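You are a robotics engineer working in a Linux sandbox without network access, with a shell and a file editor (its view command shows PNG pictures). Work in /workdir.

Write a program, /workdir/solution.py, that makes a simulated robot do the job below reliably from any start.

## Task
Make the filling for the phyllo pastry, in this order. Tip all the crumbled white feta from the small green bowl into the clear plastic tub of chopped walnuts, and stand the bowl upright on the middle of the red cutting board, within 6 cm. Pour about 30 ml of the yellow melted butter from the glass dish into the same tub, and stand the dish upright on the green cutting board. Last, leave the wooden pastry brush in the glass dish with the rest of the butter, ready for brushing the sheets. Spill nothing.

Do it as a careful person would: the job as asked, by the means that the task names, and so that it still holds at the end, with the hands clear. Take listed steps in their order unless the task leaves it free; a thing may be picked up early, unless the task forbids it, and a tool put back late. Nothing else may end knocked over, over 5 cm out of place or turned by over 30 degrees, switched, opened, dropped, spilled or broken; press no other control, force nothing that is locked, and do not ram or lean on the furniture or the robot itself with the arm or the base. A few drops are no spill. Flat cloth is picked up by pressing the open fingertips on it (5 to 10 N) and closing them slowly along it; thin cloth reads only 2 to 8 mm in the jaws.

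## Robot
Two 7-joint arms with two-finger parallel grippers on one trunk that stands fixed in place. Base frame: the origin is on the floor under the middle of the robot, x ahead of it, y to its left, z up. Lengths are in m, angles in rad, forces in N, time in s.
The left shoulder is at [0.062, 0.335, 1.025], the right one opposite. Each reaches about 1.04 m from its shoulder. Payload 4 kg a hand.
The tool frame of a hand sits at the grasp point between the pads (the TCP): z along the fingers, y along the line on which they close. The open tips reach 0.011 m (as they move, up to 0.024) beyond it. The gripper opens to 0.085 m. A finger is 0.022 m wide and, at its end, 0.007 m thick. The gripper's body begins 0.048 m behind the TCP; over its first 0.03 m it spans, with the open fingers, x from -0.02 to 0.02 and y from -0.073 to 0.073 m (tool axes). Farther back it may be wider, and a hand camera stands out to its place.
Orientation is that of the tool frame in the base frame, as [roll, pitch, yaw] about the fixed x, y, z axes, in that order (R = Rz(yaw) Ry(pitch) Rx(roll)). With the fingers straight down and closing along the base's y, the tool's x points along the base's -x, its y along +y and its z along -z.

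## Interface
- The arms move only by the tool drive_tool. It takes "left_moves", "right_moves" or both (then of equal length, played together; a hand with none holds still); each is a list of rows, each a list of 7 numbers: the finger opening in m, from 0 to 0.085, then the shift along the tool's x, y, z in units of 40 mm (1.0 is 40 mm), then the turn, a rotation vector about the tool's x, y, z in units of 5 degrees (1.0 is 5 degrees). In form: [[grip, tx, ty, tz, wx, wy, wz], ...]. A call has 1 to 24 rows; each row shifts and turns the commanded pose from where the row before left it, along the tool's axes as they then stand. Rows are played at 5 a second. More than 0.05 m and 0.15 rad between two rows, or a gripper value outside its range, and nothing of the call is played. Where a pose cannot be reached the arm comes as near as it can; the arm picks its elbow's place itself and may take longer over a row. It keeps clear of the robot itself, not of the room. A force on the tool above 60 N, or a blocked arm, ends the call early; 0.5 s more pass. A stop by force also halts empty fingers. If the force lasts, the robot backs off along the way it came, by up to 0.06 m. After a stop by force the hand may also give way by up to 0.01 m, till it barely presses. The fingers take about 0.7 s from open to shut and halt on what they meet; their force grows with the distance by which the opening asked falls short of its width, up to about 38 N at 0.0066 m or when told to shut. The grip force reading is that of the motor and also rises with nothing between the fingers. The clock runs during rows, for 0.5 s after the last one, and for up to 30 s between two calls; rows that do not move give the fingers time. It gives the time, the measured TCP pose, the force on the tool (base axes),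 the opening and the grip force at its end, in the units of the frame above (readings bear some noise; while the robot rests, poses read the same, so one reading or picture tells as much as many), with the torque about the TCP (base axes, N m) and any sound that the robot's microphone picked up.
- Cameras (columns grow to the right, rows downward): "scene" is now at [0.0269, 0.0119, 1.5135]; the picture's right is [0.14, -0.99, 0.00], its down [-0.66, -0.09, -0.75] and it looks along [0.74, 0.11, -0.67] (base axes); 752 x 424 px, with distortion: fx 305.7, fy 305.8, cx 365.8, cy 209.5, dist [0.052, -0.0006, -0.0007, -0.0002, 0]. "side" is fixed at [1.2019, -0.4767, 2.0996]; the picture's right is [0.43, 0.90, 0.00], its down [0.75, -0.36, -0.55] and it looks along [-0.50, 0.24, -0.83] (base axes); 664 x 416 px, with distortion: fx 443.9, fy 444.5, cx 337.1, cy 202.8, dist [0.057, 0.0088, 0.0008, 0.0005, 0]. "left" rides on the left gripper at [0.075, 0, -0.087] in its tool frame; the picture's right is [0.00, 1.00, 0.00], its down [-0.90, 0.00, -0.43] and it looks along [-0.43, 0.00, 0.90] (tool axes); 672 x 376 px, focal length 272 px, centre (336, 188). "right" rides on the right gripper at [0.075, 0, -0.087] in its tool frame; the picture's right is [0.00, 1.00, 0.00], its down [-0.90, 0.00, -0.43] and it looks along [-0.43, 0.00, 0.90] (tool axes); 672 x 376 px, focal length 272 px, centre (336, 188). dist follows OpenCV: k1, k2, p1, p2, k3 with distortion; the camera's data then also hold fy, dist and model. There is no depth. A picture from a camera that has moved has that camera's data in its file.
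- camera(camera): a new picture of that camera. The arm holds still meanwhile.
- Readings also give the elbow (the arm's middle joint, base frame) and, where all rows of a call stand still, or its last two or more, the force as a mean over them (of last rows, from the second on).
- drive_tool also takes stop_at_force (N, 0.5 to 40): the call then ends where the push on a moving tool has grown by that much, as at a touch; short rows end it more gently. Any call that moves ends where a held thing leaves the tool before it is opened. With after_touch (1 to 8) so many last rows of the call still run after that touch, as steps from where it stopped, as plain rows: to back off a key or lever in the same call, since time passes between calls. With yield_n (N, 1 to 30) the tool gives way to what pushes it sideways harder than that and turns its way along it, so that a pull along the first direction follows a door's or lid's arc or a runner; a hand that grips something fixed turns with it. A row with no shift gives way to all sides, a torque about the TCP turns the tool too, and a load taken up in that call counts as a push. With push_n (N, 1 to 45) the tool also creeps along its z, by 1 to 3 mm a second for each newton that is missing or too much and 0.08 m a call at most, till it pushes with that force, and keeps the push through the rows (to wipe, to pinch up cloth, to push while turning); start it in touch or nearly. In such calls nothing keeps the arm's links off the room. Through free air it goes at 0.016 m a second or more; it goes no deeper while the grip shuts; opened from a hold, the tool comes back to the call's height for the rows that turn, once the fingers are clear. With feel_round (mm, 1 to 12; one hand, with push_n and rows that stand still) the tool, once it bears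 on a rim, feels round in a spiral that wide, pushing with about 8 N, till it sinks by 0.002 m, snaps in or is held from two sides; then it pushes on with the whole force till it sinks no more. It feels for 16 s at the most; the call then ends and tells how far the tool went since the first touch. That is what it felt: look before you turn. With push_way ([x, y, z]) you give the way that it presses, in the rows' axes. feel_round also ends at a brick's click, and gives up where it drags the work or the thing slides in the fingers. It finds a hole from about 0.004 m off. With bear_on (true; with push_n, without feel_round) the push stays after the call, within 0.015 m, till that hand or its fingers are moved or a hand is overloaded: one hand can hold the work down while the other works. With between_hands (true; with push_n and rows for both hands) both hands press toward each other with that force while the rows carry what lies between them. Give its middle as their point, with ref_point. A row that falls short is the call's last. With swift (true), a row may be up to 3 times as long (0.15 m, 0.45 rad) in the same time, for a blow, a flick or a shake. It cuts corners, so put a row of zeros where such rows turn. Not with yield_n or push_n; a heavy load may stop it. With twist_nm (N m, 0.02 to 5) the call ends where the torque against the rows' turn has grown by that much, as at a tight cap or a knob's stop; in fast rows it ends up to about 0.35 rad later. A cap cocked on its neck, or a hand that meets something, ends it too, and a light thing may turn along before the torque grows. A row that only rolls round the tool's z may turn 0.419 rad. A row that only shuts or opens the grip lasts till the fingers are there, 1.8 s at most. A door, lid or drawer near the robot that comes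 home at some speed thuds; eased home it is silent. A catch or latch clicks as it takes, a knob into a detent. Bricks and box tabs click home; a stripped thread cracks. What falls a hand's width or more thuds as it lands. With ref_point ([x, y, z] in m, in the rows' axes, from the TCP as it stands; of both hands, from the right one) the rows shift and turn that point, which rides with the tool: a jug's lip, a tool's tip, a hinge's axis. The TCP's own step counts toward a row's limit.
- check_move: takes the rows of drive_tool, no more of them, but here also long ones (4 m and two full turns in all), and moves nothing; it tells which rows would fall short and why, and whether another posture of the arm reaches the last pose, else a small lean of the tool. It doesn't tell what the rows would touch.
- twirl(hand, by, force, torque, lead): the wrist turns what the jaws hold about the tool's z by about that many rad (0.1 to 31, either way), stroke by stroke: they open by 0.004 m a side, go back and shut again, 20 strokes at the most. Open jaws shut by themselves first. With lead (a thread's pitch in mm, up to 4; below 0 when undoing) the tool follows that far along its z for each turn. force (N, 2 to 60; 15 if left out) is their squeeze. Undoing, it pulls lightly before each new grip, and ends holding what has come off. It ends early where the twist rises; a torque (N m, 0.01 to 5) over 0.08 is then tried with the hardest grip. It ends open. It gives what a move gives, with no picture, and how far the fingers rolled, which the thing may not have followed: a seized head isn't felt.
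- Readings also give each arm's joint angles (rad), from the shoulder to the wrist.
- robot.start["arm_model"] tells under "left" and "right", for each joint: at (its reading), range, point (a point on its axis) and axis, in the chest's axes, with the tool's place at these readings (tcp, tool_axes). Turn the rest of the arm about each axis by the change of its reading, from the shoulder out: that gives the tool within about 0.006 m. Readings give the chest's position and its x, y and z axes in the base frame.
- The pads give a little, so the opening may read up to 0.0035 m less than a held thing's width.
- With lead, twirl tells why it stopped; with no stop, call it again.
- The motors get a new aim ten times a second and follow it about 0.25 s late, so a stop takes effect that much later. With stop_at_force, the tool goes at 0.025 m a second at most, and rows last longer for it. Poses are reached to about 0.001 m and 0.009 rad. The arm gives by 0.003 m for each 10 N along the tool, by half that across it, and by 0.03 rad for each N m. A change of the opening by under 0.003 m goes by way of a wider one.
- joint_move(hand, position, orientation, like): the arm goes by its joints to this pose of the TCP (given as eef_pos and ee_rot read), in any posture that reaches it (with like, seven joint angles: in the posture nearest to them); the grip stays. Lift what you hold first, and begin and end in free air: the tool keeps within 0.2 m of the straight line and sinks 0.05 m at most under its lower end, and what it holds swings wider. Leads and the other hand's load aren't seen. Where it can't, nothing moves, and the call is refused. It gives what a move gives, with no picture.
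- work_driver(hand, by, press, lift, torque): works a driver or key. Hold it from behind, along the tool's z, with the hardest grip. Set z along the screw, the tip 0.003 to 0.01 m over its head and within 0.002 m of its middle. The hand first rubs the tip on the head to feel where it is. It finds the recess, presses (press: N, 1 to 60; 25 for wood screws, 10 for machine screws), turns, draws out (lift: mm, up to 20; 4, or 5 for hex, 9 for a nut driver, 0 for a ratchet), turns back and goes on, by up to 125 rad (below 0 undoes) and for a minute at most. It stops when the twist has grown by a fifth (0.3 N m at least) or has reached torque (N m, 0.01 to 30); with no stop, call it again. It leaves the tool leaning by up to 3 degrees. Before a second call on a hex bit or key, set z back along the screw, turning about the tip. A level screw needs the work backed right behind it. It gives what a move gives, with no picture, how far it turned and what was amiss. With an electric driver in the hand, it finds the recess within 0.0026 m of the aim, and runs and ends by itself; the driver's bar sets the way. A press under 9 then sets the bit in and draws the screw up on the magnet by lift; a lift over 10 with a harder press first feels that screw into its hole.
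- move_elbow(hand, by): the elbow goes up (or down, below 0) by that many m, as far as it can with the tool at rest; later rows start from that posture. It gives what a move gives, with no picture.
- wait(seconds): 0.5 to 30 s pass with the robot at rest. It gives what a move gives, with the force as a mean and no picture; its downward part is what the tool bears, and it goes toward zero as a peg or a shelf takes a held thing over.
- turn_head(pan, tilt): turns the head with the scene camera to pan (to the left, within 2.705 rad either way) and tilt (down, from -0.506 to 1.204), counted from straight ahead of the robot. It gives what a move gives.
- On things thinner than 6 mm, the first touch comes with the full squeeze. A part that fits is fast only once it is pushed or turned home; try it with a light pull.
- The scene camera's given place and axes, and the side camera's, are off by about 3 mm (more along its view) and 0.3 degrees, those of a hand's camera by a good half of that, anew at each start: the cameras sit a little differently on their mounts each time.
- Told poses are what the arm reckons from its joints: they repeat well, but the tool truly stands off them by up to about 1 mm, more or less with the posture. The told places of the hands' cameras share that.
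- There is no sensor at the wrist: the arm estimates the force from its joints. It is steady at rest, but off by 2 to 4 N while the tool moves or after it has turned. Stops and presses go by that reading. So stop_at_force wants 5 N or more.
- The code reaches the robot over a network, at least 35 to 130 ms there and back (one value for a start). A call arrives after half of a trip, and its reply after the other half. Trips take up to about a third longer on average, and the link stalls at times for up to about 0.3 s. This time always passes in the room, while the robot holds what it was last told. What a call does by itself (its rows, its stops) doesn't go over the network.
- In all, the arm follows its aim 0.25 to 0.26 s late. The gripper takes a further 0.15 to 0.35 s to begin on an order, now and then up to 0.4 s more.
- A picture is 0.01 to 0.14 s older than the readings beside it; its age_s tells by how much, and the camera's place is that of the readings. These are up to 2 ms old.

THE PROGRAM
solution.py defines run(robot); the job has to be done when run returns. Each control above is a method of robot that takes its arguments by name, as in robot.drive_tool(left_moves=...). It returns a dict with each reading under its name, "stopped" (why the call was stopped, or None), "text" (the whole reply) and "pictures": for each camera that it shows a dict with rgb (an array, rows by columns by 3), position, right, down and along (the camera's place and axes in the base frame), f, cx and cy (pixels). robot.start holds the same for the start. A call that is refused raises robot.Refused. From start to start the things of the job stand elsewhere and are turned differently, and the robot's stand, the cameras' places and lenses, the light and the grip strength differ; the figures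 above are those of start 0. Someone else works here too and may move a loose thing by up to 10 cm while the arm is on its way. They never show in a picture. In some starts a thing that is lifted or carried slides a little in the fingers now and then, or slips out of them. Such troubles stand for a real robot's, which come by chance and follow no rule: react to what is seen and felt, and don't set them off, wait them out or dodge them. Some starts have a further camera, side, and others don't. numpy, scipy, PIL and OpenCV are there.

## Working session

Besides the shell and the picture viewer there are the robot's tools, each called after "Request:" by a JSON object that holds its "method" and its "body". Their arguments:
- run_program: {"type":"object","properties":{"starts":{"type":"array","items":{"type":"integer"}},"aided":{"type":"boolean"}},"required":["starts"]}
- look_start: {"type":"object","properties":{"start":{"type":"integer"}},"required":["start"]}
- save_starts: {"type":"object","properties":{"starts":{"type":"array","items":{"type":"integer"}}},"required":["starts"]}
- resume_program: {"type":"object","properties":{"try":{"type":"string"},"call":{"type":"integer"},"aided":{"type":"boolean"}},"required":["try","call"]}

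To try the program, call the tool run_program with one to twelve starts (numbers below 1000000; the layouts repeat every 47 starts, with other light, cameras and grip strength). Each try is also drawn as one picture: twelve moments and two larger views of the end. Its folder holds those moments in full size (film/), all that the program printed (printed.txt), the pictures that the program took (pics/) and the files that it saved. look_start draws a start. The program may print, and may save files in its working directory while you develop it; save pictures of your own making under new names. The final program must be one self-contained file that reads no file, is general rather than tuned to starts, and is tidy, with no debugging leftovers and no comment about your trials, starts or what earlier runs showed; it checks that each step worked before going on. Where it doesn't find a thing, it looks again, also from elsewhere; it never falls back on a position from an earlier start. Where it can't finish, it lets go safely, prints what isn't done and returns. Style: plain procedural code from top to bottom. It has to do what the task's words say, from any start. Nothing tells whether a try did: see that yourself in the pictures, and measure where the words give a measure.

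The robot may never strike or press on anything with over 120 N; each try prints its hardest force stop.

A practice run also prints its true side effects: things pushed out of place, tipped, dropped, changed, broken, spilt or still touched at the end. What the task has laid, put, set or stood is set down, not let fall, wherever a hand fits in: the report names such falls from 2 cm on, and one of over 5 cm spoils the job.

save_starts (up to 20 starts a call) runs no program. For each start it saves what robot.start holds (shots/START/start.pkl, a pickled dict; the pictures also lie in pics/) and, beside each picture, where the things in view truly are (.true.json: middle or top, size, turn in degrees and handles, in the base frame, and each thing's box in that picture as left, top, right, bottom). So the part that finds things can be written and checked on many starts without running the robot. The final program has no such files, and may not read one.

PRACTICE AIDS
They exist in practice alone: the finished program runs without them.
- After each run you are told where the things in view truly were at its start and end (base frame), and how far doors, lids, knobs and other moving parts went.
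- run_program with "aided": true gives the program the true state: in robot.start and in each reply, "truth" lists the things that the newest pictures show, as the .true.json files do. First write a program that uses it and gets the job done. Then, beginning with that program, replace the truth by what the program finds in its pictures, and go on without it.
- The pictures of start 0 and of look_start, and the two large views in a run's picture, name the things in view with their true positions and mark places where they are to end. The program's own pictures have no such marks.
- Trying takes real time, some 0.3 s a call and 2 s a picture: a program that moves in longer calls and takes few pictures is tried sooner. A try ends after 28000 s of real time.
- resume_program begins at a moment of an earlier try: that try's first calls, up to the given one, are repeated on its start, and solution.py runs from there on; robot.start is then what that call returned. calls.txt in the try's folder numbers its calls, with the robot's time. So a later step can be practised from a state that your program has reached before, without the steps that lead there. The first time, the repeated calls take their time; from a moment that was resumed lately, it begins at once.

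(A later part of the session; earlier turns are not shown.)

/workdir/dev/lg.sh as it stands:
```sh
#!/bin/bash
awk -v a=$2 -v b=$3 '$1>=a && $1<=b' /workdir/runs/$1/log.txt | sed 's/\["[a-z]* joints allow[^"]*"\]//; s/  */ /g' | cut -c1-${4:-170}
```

```bash
cd /workdir/dev; export OMP_NUM_THREADS=1; ./lg.sh 029_start49 0 200 200 | cut -c1-200 | head -120; cat ../runs/029_start49/printed.txt 2>/dev/null | tail -20; ls /workdir
```

```text
 0.0 joint l [0.3603, 0.6604, 1.2506] [-0.8 0. 0. 1.3 -0. 1.4 0. ] el 1.45 F 4 w 0.0853 0.0 
 8.0 joint r [0.3603, -0.66, 1.2503] [-0.9 0. -0. 1.3 -0. 1.4 0. ] el 1.45 F 4 w 0.0853 0.1 
 16.5 SEE 1 glimpse tub True [0.561 0.162 1.023] err 14.4
 16.5 SEE 1 glimpse brush True [ 0.666 -0.221 0.957] err 6.3
 16.5 drive r [0.4948, -0.5541, 1.1886] [-0.7 0.1 -0.2 1.4 0. 1.1 -0. ] el 1.45 F 3 w 0.0853 0.0 
 20.6 drive r [0.5833, -0.4027, 1.1312] [-0.4 0.1 -0.3 1.6 0.1 0.9 -0.1] el 1.44 F 2 w 0.0853 0.2 
 22.5 drive r [0.6152, -0.2293, 1.0793] [-0.2 0.2 -0.4 1.7 0.2 0.6 -0.2] el 1.43 F 3 w 0.0853 0.0 
 24.4 SEE 2 recognise brush True [ 0.664 -0.217 0.957] err 0.8
 24.4 drive r [0.7228, -0.222, 1.0268] [ 0.1 0.6 -0.3 1.3 0.4 0.8 -0.6] el 1.38 F 3 w 0.0407 0.2 
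 28.1 SEE 3 recognise brush True [ 0.664 -0.218 0.957] err 1.7
 28.1 drive r [0.7236, -0.2231, 0.9757] [ 0.1 0.6 -0.2 1.4 0.5 0.7 -0.6] el 1.37 F 2 w 0.0407 0.1 
 30.8 drive r [0.7236, -0.2231, 0.9769] [ 0.1 0.6 -0.2 1.4 0.5 0.7 -0.6] el 1.37 F 2 w 0.0 14.7 
 32.3 PRINT Setback: the fingers missed the brush
 32.3 drive r [0.7237, -0.2246, 0.9772] [ 0.1 0.6 -0.2 1.4 0.5 0.7 -0.6] el 1.37 F 2 w 0.0176 0.1 
 33.5 drive r [0.6129, -0.2269, 1.0784] [-0.2 0.2 -0.4 1.7 0.2 0.6 -0.2] el 1.43 F 4 w 0.0181 0.0 
 35.7 SEE 4 recognise brush True [ 0.678 -0.128 0.957] err 1.2
 35.7 drive r [0.731, -0.1546, 1.0253] [ 0.4 0.7 -0.1 1. 0.5 1.1 -1.1] el 1.34 F 3 w 0.0407 0.0 
 39.0 SEE 5 recognise brush True [ 0.678 -0.129 0.957] err 1.2
 39.0 drive r [0.7305, -0.156, 0.9754] [ 0.4 0.7 -0.1 1.1 0.6 1. -1.2] el 1.33 F 2 w 0.0407 0.1 
 41.4 drive r [0.7305, -0.1557, 0.977] [ 0.4 0.8 -0.1 1.1 0.6 1. -1.1] el 1.33 F 1 w 0.0212 25.2 
 42.7 drive r [0.7308, -0.1562, 1.025] [ 0.4 0.7 -0.1 1. 0.5 1.1 -1.1] el 1.34 F 5 w 0.0212 24.7 IN brush [-63. -0. -13.] tilt 0 
 44.9 drive r [0.7501, -0.1147, 1.0938] [ 0.3 0.7 -0.2 0.8 0.5 1.2 -0.7] el 1.34 F 3 w 0.0212 24.8 IN brush [-62. -1. -13.] tilt 0 
 47.1 drive r [0.7544, -0.077, 1.0145] [ 0.3 0.8 -0.3 1. 0.5 0.9 -0.5] el 1.33 F 2 w 0.0212 25.1 IN brush [-61. -1. -13.] tilt 0 
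 49.2 drive r [0.7546, -0.0756, 0.9861] [ 0.3 0.8 -0.3 1.1 0.5 0.9 -0.6] el 1.33 F 3 w 0.0212 24.6 IN brush [-61. -2. -12.] tilt 0 
 51.0 drive r [0.7552, -0.0768, 0.9773] [ 0.3 0.8 -0.3 1.1 0.5 0.8 -0.6] el 1.33 F 1 w 0.0212 25.1 IN brush [-61. -2. -13.] tilt 0 
 52.6 drive r [0.755, -0.0768, 0.9767] [ 0.3 0.8 -0.3 1.1 0.5 0.8 -0.6] el 1.33 F 1 w 0.0389 0.2 IN brush [-61. -2. -12.] tilt 0 
 53.8 drive r [0.7322, -0.0794, 1.0558] [ 0.3 0.7 -0.3 1. 0.4 1. -0.5] el 1.35 F 5 w 0.0389 0.1 
 55.9 drive r [0.6484, -0.1032, 1.0798] [ 0. 0.4 -0.5 1.5 0.3 0.7 -0.3] el 1.41 F 4 w 0.0389 0.0 
 57.7 SEE 6 recognise brush True [ 0.697 -0.083 0.957] err 1.6
 57.7 drive r [0.5239, 0.1274, 1.1464] [ 0.4 0.5 -0.6 1.2 0.4 1. -0.3] el 1.40 F 3 w 0.0389 0.0 
 60.7 SEE 7 recognise tub True [0.549 0.16 1.023] err 2.1
 60.7 drive r [0.686, 0.0165, 1.1833] [ 0.2 0.5 -0.5 1.1 0.4 0.9 -0.2] el 1.39 F 2 w 0.0389 0.0 
 63.2 drive r [0.8065, -0.1363, 1.2212] [ 0. 0.6 -0.5 0.9 0.4 0.9 -0.2] el 1.37 F 3 w 0.0389 0.0 
 65.5 SEE 8 glimpse bowl True [ 0.917 -0.352 0.996] err 2.1
 65.5 drive r [0.8542, -0.3499, 1.113] [-0.2 0.8 -0.4 0.8 0.4 0.9 -0.2] el 1.33 F 3 w 0.0389 0.1 
 68.1 SEE 9 recognise bowl True [ 0.917 -0.354 0.996] err 2.6
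 68.1 drive r [0.8558, -0.3652, 1.053] [ 0.3 0.8 0.2 0.9 0.6 0.8 -1.3] el 1.31 F 3 w 0.026 0.1 
 71.0 SEE 10 recognise bowl True [ 0.919 -0.352 0.996] err 0.6
 71.0 drive r [0.8833, -0.3785, 1.0006] [ 0.2 0.9 0.2 0.9 0.6 0.8 -1.3] el 1.28 F 3 w 0.026 0.1 
 73.3 drive r [0.8831, -0.3786, 1.0015] [ 0.2 0.9 0.2 0.9 0.6 0.8 -1.3] el 1.28 F 4 w 0.0076 25.0 
 75.4 drive r [0.88, -0.3783, 1.021] [ 0.2 0.9 0.2 0.9 0.5 0.8 -1.3] el 1.28 F 6 w 0.0076 24.5 IN bowl [-25. -39. 30.] tilt 1 
 78.1 SEE 11 check_hold bowl s 0.68 slide 1 V 0.0 tilt 1.7 true 1 err [ 1. -1. -0.9]
 78.1 drive r [0.87, -0.3788, 1.1059] [ 0.2 0.8 0.2 0.7 0.5 1. -1.1] el 1.30 F 5 w 0.0076 25.1 IN bowl [-25. -39. 31.] tilt 1 
 81.5 drive r [0.8582, -0.2234, 1.1082] [ 0.2 0.7 -0.1 1. 0.4 0.6 -0.7] el 1.35 F 5 w 0.0057 23.2 IN bowl [-29. -41. 35.] tilt 2 
 83.7 PRINT Setback: the bowl has slid in the fingers
 83.7 drive r [0.8585, -0.2232, 1.1079] [ 0.2 0.7 -0.1 1. 0.4 0.6 -0.7] el 1.35 F 6 w 0.0057 23.7 IN bowl [-28. -41. 35.] tilt 2 
 85.0 drive r [0.7274, -0.223, 1.0434] [ 0.6 0.5 0.3 1.5 0.8 0.6 -1.5] el 1.39 F 4 w 0.0057 24.0 IN bowl [-29. -39. 34.] tilt 2 
 87.4 SEE 12 check_hold bowl s 0.71 slide 1 V 0.0 tilt 6.4 true 2 err [ 0.9 -2.2 1.7]
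 87.4 SEE 12 recognise brush False 
 87.4 drive r [0.7292, -0.2259, 1.0296] [ 0.5 0.5 0.2 1.5 0.7 0.6 -1.4] el 1.39 F 6 w 0.0057 24.0 IN bowl [-29. -39. 36.] tilt 4 
 89.8 drive r [0.7295, -0.2259, 1.0185] [ 0.5 0.5 0.2 1.5 0.7 0.5 -1.4] el 1.38 F 3 w 0.0057 23.8 IN bowl [-29. -39. 35.] tilt 3 stopped in row 10 (right hand): the force on the tool changed by as muc
 92.4 drive r [0.7293, -0.2248, 1.0187] [ 0.5 0.5 0.2 1.5 0.7 0.6 -1.4] el 1.38 F 2 w 0.0239 0.0 IN bowl [-30. -39. 36.] tilt 0 
 93.5 drive r [0.7042, -0.2219, 1.0718] [ 0.5 0.4 0.2 1.5 0.6 0.7 -1.4] el 1.40 F 1 w 0.0239 0.1 
 95.5 SEE 13 recognise bowl True [ 0.757 -0.187 1.008] err 0.8
 95.5 drive r [0.6931, -0.1571, 1.0783] [ 0.3 0.4 -0.1 1.5 0.5 0.6 -0.8] el 1.41 F 2 w 0.0239 0.1 
 97.8 drive r [0.6492, -0.102, 1.0789] [ 0.1 0.4 -0.4 1.5 0.3 0.7 -0.2] el 1.41 F 1 w 0.0239 0.1 
 99.8 SEE 14 recognise brush True [ 0.697 -0.083 0.957] err 1.5
 99.8 SEE 14 recognise bowl True [ 0.757 -0.188 1.008] err 2.5
 99.8 drive r [0.5123, 0.1238, 1.1454] [ 0.5 0.4 -0.5 1.3 0.3 0.9 -0.2] el 1.41 F 2 w 0.0239 0.0 
 103.0 SEE 15 recognise tub True [0.549 0.16 1.023] err 1.9
 103.0 drive r [0.6338, -0.0233, 1.1373] [ 0.2 0.4 -0.4 1.2 0.3 0.9 -0.2] el 1.41 F 1 w 0.0239 0.0 
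 105.5 drive r [0.7074, -0.198, 1.1312] [-0. 0.4 -0.3 1.2 0.2 0.9 -0.1] el 1.41 F 1 w 0.0239 0.0 
 107.6 SEE 16 recognise bowl True [ 0.756 -0.186 1.008] err 0.4
 107.6 SEE 16 recognise tub True [ 0.73 -0.193 1.035] err 397.3 WRONG
 107.6 PRINT Setback: no hand can take the bowl from where it stands
 107.6 drive r [0.649, -0.1007, 1.0786] [ 0.1 0.4 -0.4 1.5 0.3 0.7 -0.2] el 1.41 F 2 w 0.0239 0.0 
 109.9 SEE 17 recognise brush True [ 0.697 -0.083 0.957] err 1.4
 109.9 SEE 17 recognise bowl True [ 0.757 -0.188 1.008] err 2.5
 109.9 drive r [0.6627, -0.0882, 1.0258] [ 0.3 0.5 -0.2 1.4 0.4 0.8 -0.5] el 1.39 F 2 w 0.058 0.0 
 112.6 SEE 18 recognise brush True [ 0.697 -0.083 0.957] err 1.9
 112.6 drive r [0.6638, -0.088, 0.9761] [ 0.3 0.6 -0.2 1.5 0.4 0.7 -0.6] el 1.38 F 3 w 0.058 0.0 
 115.0 drive r [0.6638, -0.0881, 0.9763] [ 0.3 0.6 -0.2 1.5 0.4 0.7 -0.6] el 1.38 F 2 w 0.038 24.9 
 116.7 drive r [0.6635, -0.0881, 1.0253] [ 0.3 0.5 -0.2 1.4 0.4 0.8 -0.6] el 1.39 F 1 w 0.038 24.7 IN brush [17. -3. 38.] tilt 3 
 118.8 drive r [0.6503, -0.1141, 1.0935] [-0.1 0.5 -0.6 1.2 0.1 1. 0.4] el 1.39 F 2 w 0.038 25.2 IN brush [18. -2. 38.] tilt 4 
 121.4 drive r [0.5688, -0.1851, 1.0163] [-0.5 0.6 -0.9 1.4 0. 1.1 1.2] el 1.36 F 3 w 0.038 25.0 IN brush [18. -2. 39.] tilt 4 
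 124.0 move_ r [0.5688, -0.1849, 1.0165] [-0.3 0.5 -0.5 1.4 -0.3 1.1 1.4] el 1.39 F 2 w 0.038 24.4 IN brush [18. -2. 40.] tilt 4 ['right hand out of reach, approached as far as the arm can']
 125.6 drive r [0.5694, -0.1847, 0.9863] [-0.3 0.6 -0.5 1.5 -0.3 1. 1.5] el 1.38 F 5 w 0.038 24.7 IN brush [19. -1. 39.] tilt 2 
 127.3 drive r [0.5691, -0.1846, 0.9809] [-0.3 0.6 -0.5 1.5 -0.3 1. 1.5] el 1.38 F 11 w 0.038 24.9 IN brush [19. -1. 39.] tilt 0 
 130.4 drive r [0.5692, -0.1848, 0.9809] [-0.3 0.6 -0.5 1.5 -0.3 1. 1.5] el 1.38 F 3 w 0.0561 0.0 IN brush [19. -1. 39.] tilt 0 
 132.0 drive r [0.5652, -0.207, 1.0558] [-0.4 0.5 -0.5 1.4 -0.3 1.2 1.4] el 1.40 F 1 w 0.0561 0.1 
 134.2 drive r [0.5651, -0.151, 1.0701] [-0.2 0.3 -0.4 1.6 -0.3 0.8 0.9] el 1.43 F 2 w 0.0561 0.0 
 136.2 drive r [0.5245, -0.1681, 1.0807] [ 0.1 0.1 -0.3 1.9 0. 0.6 -0. ] el 1.45 F 1 w 0.0561 0.0 
 138.2 SEE 19 recognise brush True [ 0.574 -0.149 0.957] err 1.0
 138.2 drive r [0.6801, -0.2032, 1.157] [ 0.1 0.3 -0.1 1.3 0. 0.9 -0. ] el 1.42 F 2 w 0.0561 0.1 
 140.8 SEE 20 recognise tub False 
 140.8 drive r [0.6471, -0.2965, 1.1747] [-1. 0.6 -1.1 1.5 -0.5 0.8 1.3] el 1.38 F 2 w 0.0561 0.0 
 143.6 SEE 21 recognise tub False 
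 143.6 move_ r [0.6475, -0.2953, 1.1743] [-0.7 0.4 -0.4 1.5 -0.9 1.1 1.6] el 1.41 F 1 w 0.0561 0.1 ['right hand out of reach, approached as far as the arm can']
 145.9 drive r [0.7675, -0.1849, 1.1737] [ 0.5 0.4 0.4 1.5 -0.6 0.3 0.5] el 1.41 F 1 w 0.0561 0.0 
 148.2 drive r [0.6133, -0.1299, 1.1746] [ 1.6 0.9 1.7 1.5 -0.3 0.8 -0.7] el 1.29 F 2 w 0.0561 0.1 
 150.6 SEE 22 recognise tub False 
 150.6 move_ r [0.6136, -0.1299, 1.1741] [ 1.2 0.4 0.6 1.5 0.9 1. -1.6] el 1.41 F 2 w 0.0561 0.1 ['right hand out of reach, approached as far as the arm can']
 154.3 drive r [0.7362, -0.1151, 1.1963] [ 0.7 0.5 0.4 1.2 0.6 0.7 -0.9] el 1.40 F 1 w 0.0561 0.0 
 156.2 drive r [0.8065, -0.1362, 1.2222] [ 0.1 0.6 -0.2 0.9 0.2 0.8 -0.1] el 1.38 F 1 w 0.0561 0.0 
 158.0 SEE 23 glimpse tub True [ 0.752 -0.174 1.035] err 392.5 WRONG
 158.0 drive r [0.7017, -0.1864, 1.1572] [ 0.1 0.4 -0.3 1.2 0.1 1. -0.1] el 1.41 F 2 w 0.0561 0.0 
 160.1 SEE 24 recognise tub False 
 160.1 drive r [0.6717, -0.2788, 1.1744] [-1. 0.7 -1.2 1.4 -0.3 0.8 1.1] el 1.35 F 3 w 0.0561 0.0 
 162.7 SEE 25 recognise tub False 
 162.7 move_ r [0.6722, -0.2788, 1.1739] [-0.5 0.4 -0.3 1.4 -1. 1.1 1.6] el 1.40 F 3 w 0.0561 0.0 ['right hand out of reach, approached as far as the arm can']
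 165.5 drive r [0.7865, -0.167, 1.1745] [ 0.5 0.4 0.5 1.4 -0.7 0.3 0.6] el 1.40 F 2 w 0.0561 0.0 
 167.8 drive r [0.6347, -0.1125, 1.1731] [ 1.5 0.9 1.7 1.4 -0.3 0.8 -0.7] el 1.28 F 1 w 0.0561 0.0 
 170.2 SEE 26 recognise tub False 
 170.2 drive r [0.6349, -0.1128, 1.1997] [ 1.5 0.9 1.7 1.4 -0.3 0.9 -0.7] el 1.29 F 2 w 0.0561 0.0 
 171.7 joint r [0.3601, -0.6597, 1.25] [-0.8 0. 0. 1.3 -0. 1.4 0. ] el 1.45 F 2 w 0.0561 0.0 
 179.9 SEE 27 glimpse tub True [0.559 0.162 1.023] err 12.1
 179.9 drive r [0.5295, -0.5125, 1.2192] [-0.5 0.1 -0.2 1.3 0. 1.2 -0. ] el 1.44 F 2 w 0.0561 0.1 
 182.5 drive r [0.6153, -0.3066, 1.193] [-0.2 0.2 -0.3 1.3 0.1 1.1 -0.1] el 1.43 F 2 w 0.0561 0.0 
 184.6 drive r [0.6103, -0.0815, 1.1692] [ 0.1 0.3 -0.5 1.3 0.2 1. -0.2] el 1.42 F 1 w 0.0561 0.1 
 186.9 drive r [0.5235, 0.1258, 1.1451] [ 0.4 0.4 -0.6 1.2 0.4 0.9 -0.2] el 1.41 F 1 w 0.0561 0.0 
 189.1 SEE 28 recognise tub True [0.549 0.161 1.023] err 1.9
 189.1 drive r [0.6383, -0.0221, 1.1376] [ 0.2 0.4 -0.5 1.2 0.3 0.9 -0.2] el 1.41 F 2 w 0.0561 0.0 
 191.3 drive r [0.7063, -0.1992, 1.1304] [-0. 0.4 -0.4 1.2 0.3 0.9 -0.2] el 1.41 F 1 w 0.0561 0.0 
 193.4 SEE 29 recognise bowl True [ 0.756 -0.187 1.008] err 0.6
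 193.4 drive r [0.7331, -0.2, 1.1013] [ 0.4 0.5 0. 1.3 0.6 0.8 -1. ] el 1.40 F 2 w 0.026 0.1 
 196.0 drive r [0.6947, -0.1981, 1.0649] [ 0.7 0.6 0.3 1.4 0.7 1. -1.7] el 1.38 F 2 w 0.026 0.0 
 197.9 SEE 30 recognise bowl True [ 0.756 -0.186 1.008] err 0.2
 197.9 drive r [0.7207, -0.2123, 1.0118] [ 0.7 0.7 0.3 1.4 0.8 0.8 -1.8] el 1.35 F 2 w 0.026 0.1 
32 Setback: the fingers missed the brush
84 Setback: the bowl has slid in the fingers
108 Setback: no hand can take the bowl from where it stands
__pycache__
dev
pics
runs
shots
solution.py
src
start0
```

```bash
cd /workdir/src; cat a_head.py b_vision.py
```

```text
"""Makes the phyllo filling: the feta and 30 ml of butter go into the tub of walnuts.

Poses are 4 x 4 matrices in the base frame. A vessel's frame lies in the middle of its rim.
The brush's frame lies in its middle, with x toward the bristles. A "hold" is the pose of the
tool in the frame of the thing that it grips.
"""
from itertools import product
from types import SimpleNamespace

import cv2
import numpy as np
from numpy.linalg import inv, norm
from scipy import ndimage
from scipy.spatial.transform import Rotation

DEG = np.pi / 180
UP = np.array([0.0, 0.0, 1.0])

# The things of the job. An outline lists (radius, height) down a vessel, or (x, half width) along a flat thing.
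COUNTER = 0.94
COUNTER_TINT = np.array([0.1, 0, -0.33])
FREE_AIR = COUNTER + 0.105
OBLONG = np.array([(-0.5, 0), (-0.5, 0.5), (0.5, 0.5), (0.5, 0)])
RED = SimpleNamespace(name="red board", material="red", outline=OBLONG * (0.405, 0.276), top=COUNTER + 0.012)
GREEN = SimpleNamespace(name="green board", material="green", outline=OBLONG * (0.400, 0.305), top=COUNTER + 0.016)
TUB = SimpleNamespace(name="tub", radius=0.061, height=0.083)
BOWL = SimpleNamespace(
    name="bowl", radius=0.046, height=0.056, wall=0.044, lean=10 * DEG, deepest=0.019, least_width=0.0058,
    outline=np.array([(0.046, 0), (0.042, -0.026), (0.026, -0.056)]),
    pitches=(42, 48, 36, 55, 30), lips=(35, 25, 45, 55, 65), lead=-0.02, dry_tilt=52 * DEG, full_tilt=132 * DEG)
DISH = SimpleNamespace(
    name="dish", radius=0.0612, height=0.054, wall=0.059, lean=15 * DEG, deepest=0.03, least_width=0.0061,
    outline=np.array([(0.0625, 0), (0.053, -0.034), (0.046, -0.054)]),
    pitches=(48, 44, 55, 40, 36), lips=(25,), lead=0.01, dry_tilt=22 * DEG, full_tilt=42 * DEG)
DISH_FLOOR, DISH_FLARE = -0.047, 0.287
BRUSH = SimpleNamespace(
    name="brush", material="wood", height=0.005, tip=0.115, grip=-0.065, head=0.028, ferrule=0.04,
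    outline=np.array([(-0.1145, 0), (-0.108, 0.007), (-0.085, 0.0117), (-0.055, 0.0115), (-0.017, 0.007),
                      (0, 0.01), (0.013, 0.0197), (0.066, 0.0197), (0.113, 0.0235), (0.114, 0)]))
BUTTER_ML = 30

# The robot. HAND_BALLS covers the hand with spheres (x, y, z, radius) in the tool frame.
OUTWARD = {"left": 1, "right": -1}
SHOULDER = {hand: np.array([0.06, 0.33 * sign, 1.025]) for hand, sign in OUTWARD.items()}
UPPER_ARM, FOREARM, HAND_LENGTH = 0.4208, 0.3143, 0.3095
HAND_BALLS = np.array([
    (0, 0.017, 0.008, 0.011), (0, -0.017, 0.008, 0.011), (0, 0.036, -0.032, 0.015),
    (0, -0.036, -0.032, 0.015), (0, 0.045, -0.07, 0.025), (0, -0.045, -0.07, 0.025),
    (0, 0, -0.11, 0.04), (0.08, 0, -0.098, 0.032), (0.056, 0.028, -0.165, 0.027),
    (0.056, -0.028, -0.165, 0.027), (0, 0, -0.17, 0.05), (0, 0, -0.24, 0.06), (0, 0, -0.31, 0.07)])
LENS, LENS_AXIS = np.array([0.075, 0, -0.087]), np.array([-0.43, 0, 0.903])
WALL_GRIP, PLAY = 0.008, 0.018

# What is known at the moment; run() fills it in.
now = SimpleNamespace()


class Setback(Exception):
    """A step did not go as planned."""


class NotFound(Setback):
    """A search of the whole workplace was in vain."""


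# ---------------------------------------------------------------- geometry

def unit(vectors):
    return vectors / (norm(vectors, axis=-1, keepdims=True) + 1e-12)


def ramp(x, low, high):
    """0 up to low and 1 from high on, whichever of the two is larger."""
    return np.clip((x - low) / (high - low), 0, 1)


def heading(angle):
    return np.stack([np.cos(angle), np.sin(angle), np.zeros_like(angle)], -1)


def bearing(vectors):
    return np.arctan2(vectors[..., 1], vectors[..., 0])


def all_round(count):
    return np.arange(count) * 2 * np.pi / count


def shifted(shift):
    pose = np.tile(np.eye(4), np.shape(shift)[:-1] + (1, 1))
    pose[..., :3, 3] = shift
    return pose


def turned(vector):
    vector = np.asarray(vector, float)
    pose = shifted(np.zeros_like(vector))
    pose[..., :3, :3] = Rotation.from_rotvec(vector.reshape(-1, 3)).as_matrix().reshape(vector.shape + (3,))
    return pose


def yawed(angle):
    return turned(np.multiply.outer(angle, UP))


def pitched(angle):
    return turned(np.multiply.outer(angle, [0, 1, 0]))


def raised(pose, height):
    return shifted(UP * height) @ pose


def pointing(yaw, pitch):
    """The tool's turn with the fingers along yaw, pitch below level, and the camera on top."""
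    return yawed(yaw) @ pitched(np.add(pitch, np.pi / 2)) @ yawed(np.pi)


def placed(pose, points):
    return np.asarray(points) @ pose[:3, :3].T + pose[:3, 3]


def step_between(start, end):
    step = inv(start) @ end
    return step[:3, 3], Rotation.from_matrix(step[:3, :3]).as_rotvec()


def blend(start, end, share, long_way=False):
    shift, turn = step_between(start, end)
    return start @ shifted(shift * share) @ turned((turn - 2 * np.pi * long_way * unit(turn)) * share)


def tilt_of(pose):
    return np.arccos(min(1.0, pose[2, 2]))


def where(thing):
    return now.poses[thing.name][:3, 3]


def margin_on(board, points):
    """How far the points lie inside the board's edges."""
    local = placed(inv(now.poses[board.name]), points)
    return (board.outline.max(0) - abs(local[..., :2])).min(-1)


def standing(thing, points):
    """The points, brought to the height of the thing's frame when it rests there."""
    points = np.array(points, float)
    ground = np.full(points.shape[:-1], COUNTER)
    for board in (RED, GREEN):
        ground = np.where(margin_on(board, points) > 0, board.top, ground)
    points[..., 2] = ground + thing.height
    return points


def gap_to_brush(brush, points):
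    """Level distance from the points to the brush's middle line."""
    local = placed(inv(brush), points)
    return np.hypot(np.maximum(0, abs(local[..., 0]) - BRUSH.tip), local[..., 1])


# ---------------------------------------------------------------- reading pictures

def project(picture, points):
    offset = np.asarray(points) - picture["position"]
    depth = np.maximum(offset @ picture["along"], 1e-3)
    x, y = offset @ picture["right"] / depth, offset @ picture["down"] / depth
    if "dist" in picture:
        k1, k2, p1, p2, k3 = picture["dist"]
        r2 = np.minimum(x * x + y * y, 4)
        gain = 1 + r2 * (k1 + r2 * (k2 + r2 * k3))
        x, y = x * gain + 2 * p1 * x * y + p2 * (r2 + 2 * x * x), y * gain + 2 * p2 * x * y + p1 * (r2 + 2 * y * y)
    return np.stack([picture["cx"] + picture["f"] * x, picture["cy"] + picture.get("fy", picture["f"]) * y], -1) - 0.5


def in_view(picture, points):
    pixels = project(picture, points)
    return ((pixels > 0) & (pixels < picture["open"].shape[::-1])).all()


def sample(image, pixels):
    grid = np.clip(pixels, -9, 9999).astype(np.float32).reshape(-1, pixels.shape[-2], 2)
    parts = [cv2.remap(image, part, None, cv2.INTER_LINEAR) for part in np.array_split(grid, len(grid) // 30000 + 1)]
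    return np.concatenate(parts).reshape(pixels.shape[:-1] + image.shape[2:])


def ring(radius, height=0.0, count=20):
    return radius * heading(all_round(count)) + height * UP


def blurred(image, sigma):
    return cv2.GaussianBlur(image, (0, 0), sigma)


def finger_shapes(hand):
    """Point clouds of the fingers, which hide part of the hand's view."""
    tool, half = tool_pose(hand), now.readings[hand + "_gripper_width"] / 2
    tip = 0.023 - 0.013 * (abs(half) / 0.0425) ** 2.5
    finger = [(0, 0), (0.008, 0), (0.013, -0.02), (0.013, -0.08), (0, -0.08)]
    knuckle = [(0.002, -0.045), (0.034, -0.045), (0.052, -0.075), (0.002, -0.075)]
    return [placed(tool, [(x, side * (half + y), tip + z) for y, z in part for x in (-0.012, 0.012)])
            for part in (finger, knuckle) for side in (1, -1)]


def masked(picture, shapes):
    """The picture with the outlines of the shapes marked as hidden."""
    hidden = np.zeros(picture["open"].shape, np.uint8)
    for shape in shapes:
        cv2.fillConvexPoly(hidden, cv2.convexHull(np.round(project(picture, shape)).astype(np.int32)), 1)
    hidden = cv2.dilate(hidden, np.ones((7, 7), np.uint8), borderValue=1)
    return {**picture, "open": picture["open"] * (1 - hidden)}


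def balanced(camera, image):
    """The image without the camera's colour cast, as that has shown on the dark counter so far."""
    colours = image[::4, ::4].reshape(-1, 3)
    colours = colours[(colours.min(1) > 30) & (colours.max(1) < 110)]
    tints, tint = np.log(colours / colours[:, [1]]), COUNTER_TINT
    for spread in (0.2, 0.12):
        tint = np.median([tint, *tints[norm(tints - tint, axis=1) < spread]], 0)
    now.tints.setdefault(camera, []).append(tint)
    return np.float32(image * np.exp((COUNTER_TINT - np.median(now.tints[camera], 0)) * ramp(image, 255, 200)))


def with_materials(camera, picture):
    """The picture with maps, from 0 to 1, of how much each pixel looks like each material."""
    smooth = balanced(camera, blurred(np.float32(picture["rgb"]), 0.8))
    red, green, blue = cv2.split(smooth)
    warmth = (red - green) / (red + green + 10)
    yellow = (np.minimum(red, green) - blue) / (np.maximum(red, green) + 15)
    down, across = np.gradient(np.log(smooth.mean(2) + 20))
    xx, yy, xy = blurred(across * across, 2), blurred(down * down, 2), blurred(across * down, 2)
    grain = np.sqrt(np.maximum(0, (xx + yy) / 2 - np.hypot((xx - yy) / 2, xy)))
    return {
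        **picture, "smooth": smooth, "yellow": yellow, "open": np.ones_like(red),
        "red": ramp(warmth, 0.1, 0.22) * ramp(red, 70, 100) * ramp(yellow, 0.26, 0.2),
        "green": ramp(warmth, -0.08, -0.16) * ramp(green, 50, 80),
        "olive": ramp(yellow, 0.28, 0.42) * ramp(warmth, 0.02, -0.01) * ramp(warmth, -0.2, -0.14),
        "butter": (ramp(yellow, 0.33, 0.48) * ramp(warmth, -0.04, -0.01) * ramp(warmth, 0.14, 0.1)
                   * ramp(red, 80, 120)),
        "glare": ramp(smooth.min(2), 150, 210),
        "crumbs": ramp(grain, 0.015, 0.04) * ramp(blurred(yellow, 2), 0.14, 0.22),
        "wood": ramp(yellow, 0.19, 0.32) * ramp(warmth, 0.03, 0.07) * ramp(warmth, 0.32, 0.24) * ramp(red, 60, 100)}


def take_picture(camera):
    picture = with_materials(camera, now.robot.camera(camera=camera)["pictures"][camera])
    return masked(picture, finger_shapes(camera) if camera in SHOULDER else [])


def share_of(picture, material, poses, points):
    """For each pose: which share of these points of it shows the material. Hidden ones count for little."""
    pixels = project(picture, points @ np.swapaxes(poses[:, :3, :3], 1, 2) + poses[:, None, :3, 3])
    seen = sample(picture["open"], pixels)
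    return (sample(picture[material], pixels) * seen).mean(1) / (0.25 + 0.75 * seen.mean(1))


def outline_likeness(picture, thing, poses, margin, up_to=np.inf):
    """For each pose: how much more of the flat thing's material shows a margin inside of its outline than outside."""
    marks = np.append(0, np.cumsum(norm(np.diff(thing.outline, axis=0), axis=1)))
    edge = np.column_stack([np.interp(np.arange(0, marks[-1], 2.5 * margin), marks, c) for c in thing.outline.T])
    edge = np.pad(edge[edge[:, 0] < up_to], ((0, 0), (0, 1)), constant_values=0.001)
    edge = np.vstack([edge[:0:-1] * [1, -1, 1], edge])
    outward = margin * np.cross(UP, unit(np.gradient(edge, axis=0)))
    return (share_of(picture, thing.material, poses, edge - outward)
            - share_of(picture, thing.material, poses, edge + outward))


def likeness(picture, thing, poses):
    """For each pose: how much the picture looks like the thing standing there, from 0 to 1."""
    if thing is BRUSH:
        return outline_likeness(picture, BRUSH, poses, 0.004)
    if thing is BOWL:
        return (share_of(picture, "olive", poses, ring(0.041, -0.003))
                - share_of(picture, "olive", poses, ring(0.054, -0.003)))
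    if thing is DISH:
        pool = np.vstack([ring(0.043, -0.034), ring(0.025, -0.034, 8)])
        butter = share_of(picture, "butter", poses, pool)
        return (butter + np.minimum(2 * butter, 0.7 * share_of(picture, "glare", poses, pool))
                - share_of(picture, "butter", poses, ring(0.06, -0.036)))
    heap, around = np.vstack([ring(0.038, -0.06), ring(0.018, -0.06, 8)]), ring(0.058, -0.06)
    return (share_of(picture, "crumbs", poses, heap) - 0.5 * share_of(picture, "crumbs", poses, around)
            - 2 * share_of(picture, "olive", poses, np.vstack([heap, ring(0.047, -0.06)])))


def square(reach, step):
    line = np.arange(-reach, reach + step / 2, step)
    return np.stack(np.meshgrid(line, line, [0]), -1).reshape(-1, 3)


def best_match(picture, thing, near, reach):
    """The likeliest pose of the resting thing within reach of a point, and its likeness."""
    spots, yaws = standing(thing, near + square(reach, 0.008)), np.zeros(1)
    if thing is BRUSH:
        wooden = share_of(picture, "wood", shifted(spots), ring(0.004, 0, 3))
        spots, yaws = spots[np.argsort(-wooden)[:400]], all_round(60)
    poses = (shifted(spots)[:, None] @ yawed(yaws)).reshape(-1, 4, 4)
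    best = poses[likeness(picture, thing, poses).argmax()]
    shifts, turns = square(0.012, 0.0015), np.zeros(1)
    if thing is BRUSH:
        shifts, turns = shifts * [1.7, 0.6, 0], np.arange(-6, 7) * DEG
    poses = (best @ shifted(shifts)[:, None] @ yawed(turns)).reshape(-1, 4, 4)
    scores = outline_likeness(picture, BRUSH, poses, 0.002) if thing is BRUSH else likeness(picture, thing, poses)
    scores = scores.reshape(len(shifts), len(turns))
    weights = np.exp((scores - scores.max()) / 0.02)
    weights /= weights.sum()
    best = best @ shifted(weights.sum(1) @ shifts) @ yawed(weights.sum(0) @ turns)
    return best, likeness(picture, thing, best[None])[0]


def rim_evidence(picture, vessel, pixels, normals, widths):
    """How much the picture looks like the vessel's rim at each of the pixels.

    The bowl's rim is the edge of its green; a clear vessel's is a band unlike both of its sides.
    """
    shades = np.log(picture["smooth"] + 20) @ np.float32([[1 / 3, -2.5, -0.8], [1 / 3, 2.5, -0.8], [1 / 3, 0, 1.6]])
    along = (normals[:, ::-1] * [1, -1])[:, None]
    offsets = ([0 * widths - 1.5, 0 * widths + 1.5] if vessel is BOWL
               else [-0.2 * widths, -0.5 * widths - 1.2, 0.2 * widths, 0.5 * widths + 1.2])
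    seen = [np.median([sample(shades, pixels + (normals * offset[:, None])[:, None] + step * along)
                       for step in (-2, 0, 2)], 0) for offset in offsets]
    if vessel is BOWL:
        green = [sample(picture["olive"], pixels + step * normals[:, None]) for step in (-2.5, 2.5)]
        contrast = norm(seen[0] - seen[1], axis=-1)
        return contrast / (contrast + 0.3) * (0.3 + 0.7 * green[0]) * (1 - 0.6 * green[1])
    inner, outer = seen[0] - seen[1], seen[2] - seen[3]
    contrast = (np.minimum(norm(inner, axis=-1), norm(outer, axis=-1))
                * np.clip((unit(inner) * unit(outer)).sum(-1), 0, 1))
    return contrast / (contrast + 0.12) * (1 - 0.7 * sample(picture["butter"], pixels))


def nudged(vessel, pose, change):
    """The pose shifted along its axes and tilted about the place on the rim where the fingers would be."""
    pivot = shifted([-vessel.radius, 0, 0])
    return pose @ pivot @ shifted(change[:3]) @ turned([change[3], change[4], 0]) @ inv(pivot)


def dish_radius(height):
    return DISH.wall + DISH_FLARE * height


def outlines(vessel, pose, level):
    """The vessel's rim and the line where butter meets its wall, if that has a level on its axis."""
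    spokes = ring(1, 0, 120)
    lines = [vessel.radius * spokes]
    if level:
        rises = spokes @ pose[2, :3, None]
        heights = (level * pose[2, 2] - DISH.wall * rises) / (pose[2, 2] + DISH_FLARE * rises)
        lines.append(dish_radius(heights) * spokes + heights * UP)
    return placed(pose, lines)


def butter_evidence(picture, pixels, normals):
    """How much the picture looks like the edge of the butter at each of the pixels."""
    outward = normals[:, None]
    drop = sample(picture["smooth"], pixels - 1.5 * outward) - sample(picture["smooth"], pixels + 1.5 * outward)
    edge = np.maximum(0, np.minimum(drop[..., 1], drop[..., 1] - drop[..., 2]))
    return edge / (0.5 * edge + 60) * sample(picture["butter"], pixels - 4 * outward)


def fit_rim(picture, vessel, pose, doubt, level=0.0):
    """Fits the vessel's pose to its rim in the picture, and with it the butter's level if one is given.

    The doubt is how far the given pose may be off in x, y, z and in its two tilts.
    A level of 0 stands for none, also in the result if the butter's edge does not show.
    """
    doubt, chance = np.append(doubt, 0.004 * bool(level)), np.random.default_rng(0)
    for shrink in (1, 0.3):
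        pixels = project(picture, outlines(vessel, pose, level))
        normals = unit(np.roll(pixels, -1, 1) - np.roll(pixels, 1, 1))[..., ::-1] * [-1, 1]
        moved = project(picture, [outlines(vessel, nudged(vessel, pose, nudge), level and level + nudge[5])
                                  for nudge in 1e-4 * np.eye(6)])
        slopes = np.moveaxis(((moved - pixels) * normals).sum(-1), 0, -1) / 1e-4
        widths, slopes = 0.005 * norm(slopes[0, :, :3], axis=1), np.vstack(slopes) * doubt * shrink
        seen = sample(picture["open"], pixels).ravel() > 0.99
        if seen.mean() < 0.2:
            return SimpleNamespace(pose=pose, level=0.0, strength=0.0)
        span = int(np.clip(2.5 * np.median(norm(slopes[seen], axis=1)) + 4, 6, 60))
        offsets, each = np.arange(-span, span + 0.1, 0.5), np.arange(len(slopes))
        across = pixels[:, :, None] + normals[:, :, None] * offsets[:, None]
        seen = np.vstack(sample(picture["open"], across) > 0.99)
        evidence = [rim_evidence(picture, vessel, across[0], normals[0], widths)]
        evidence = np.vstack(evidence + [butter_evidence(picture, line, normals[1]) for line in across[1:]]) * seen
        changes = np.zeros((1, 6))
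        for scatter, blur in ((1, 4), (0.4, 3), (0.15, 2), (0.06, 1.5)):
            changes = np.vstack([changes, chance.choice(changes, 2000) + scatter * chance.standard_normal((2000, 6))])
            hits = np.clip(np.round(2 * (changes @ slopes.T + span)).astype(int), 0, len(offsets) - 1)
            scores = ndimage.gaussian_filter1d(np.where(seen, evidence, 0.15), blur, axis=1)[each, hits].mean(1)
            changes = changes[np.argsort(0.003 * shrink * (changes ** 2).sum(1) - scores)[:25]]
        change = changes[0]
        for _ in range(8):
            expected = slopes @ change
            pull = evidence ** 2 * np.exp(-0.5 * ((offsets - expected[:, None]) / 2.5) ** 2)
            misses = (pull * offsets).sum(1) / (pull.sum(1) + 1e-9) - expected
            hits = np.clip(np.round(2 * (expected + span)).astype(int), 0, len(offsets) - 1)
            weighted = slopes.T * np.sqrt(pull.sum(1)) / (1 + misses ** 2)
            change = change + np.linalg.solve(weighted @ slopes + 0.01 * np.eye(6), weighted @ misses)
        change = change * doubt * shrink
        pose, level = nudged(vessel, pose, change), level + change[5]
    found = evidence[each, hits].reshape(len(pixels), -1)
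    return SimpleNamespace(pose=pose, level=level * (found[1:].sum() > 4),
                           strength=found.sum() / max(30, seen[each, hits].sum()))


def recognise(picture, thing, near, reach):
    """Notes where the resting thing is, if the picture shows it beyond doubt. Tells whether it does."""
    pose, score = best_match(picture, thing, near, reach)
    sure = score > 0.42
    if thing is not BRUSH:
        fit = fit_rim(picture, thing, pose, (0.005, 0.005, 0.003, 0, 0))
        pose = shifted(picture["along"] * (pose[2, 3] - fit.pose[2, 3]) / picture["along"][2]) @ fit.pose
        sure = score > 0.55 and fit.strength > 0.22 and in_view(picture, pose[:3, 3])
    if sure:
        now.poses[thing.name] = pose
    return sure


def glimpse(picture, thing, near, reach):
    """Notes roughly where the thing is, if the picture shows it from afar. Tells whether it does."""
    pose, score = best_match(picture, thing, near, reach)
    if score > 0.3:
        now.poses[thing.name] = pose
    return score > 0.3


def recognise_board(picture, board):
    """Notes the board's pose, with x along its length, if the picture shows most of its outline."""
    poses = shifted(square(1.0, 0.02) + [0.4, 0, board.top])
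    best = poses[share_of(picture, board.material, poses, np.vstack([ring(0.12), ring(0.16)])).argmax()]
    for step, turns in ((0.02, np.arange(0, 180, 6)), (0.008, np.arange(-8, 9, 2)), (0.004, np.arange(-3, 4))):
        poses = (best @ shifted(square(6 * step, 0.75 * step))[:, None] @ yawed(turns * DEG)).reshape(-1, 4, 4)
        best = poses[outline_likeness(picture, board, poses, step).argmax()]
    if outline_likeness(picture, board, best[None], 0.015)[0] > 0.5 and in_view(picture, placed(best, ring(0.19))):
        now.poses[board.name] = best


def butter_below(level, tilt=0.0):
    """The millilitres in the tilted dish when the butter stands at a level above the middle of its rim."""
    heights, step = np.linspace(DISH_FLOOR, 0, 470, retstep=True)
    radii = dish_radius(heights)
    cut = np.clip((np.cos(tilt) * heights - level) / max(np.sin(tilt), 0.01) / radii, -1, 1)
    return 1e6 * step * (radii ** 2 * (np.arccos(cut) - cut * np.sqrt(1 - cut ** 2))).sum()


def crumb_in(picture, bowl):
    """Whether a crumb-sized spot on the bowl's floor is darker than what is round it, or paler than a glint."""
    floor = square(0.02, 0.001)
    floor = placed(bowl, floor[norm(floor, axis=1) < 0.02] - 0.047 * UP)
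    paleness = np.log(picture["smooth"] + 30) @ np.float32([0.5, 0, 0.5])
    middles, around = [project(picture, floor[:, None] + ring(radius)) for radius in (0.002, 0.0065)]
    rises = sample(paleness, middles).mean(1, keepdims=True) - sample(paleness, around)
    paler, darker = np.percentile([rises, -rises] * sample(picture["open"], around), 20, axis=2).max(1)
    return paler > 0.4 or darker > 0.1
```

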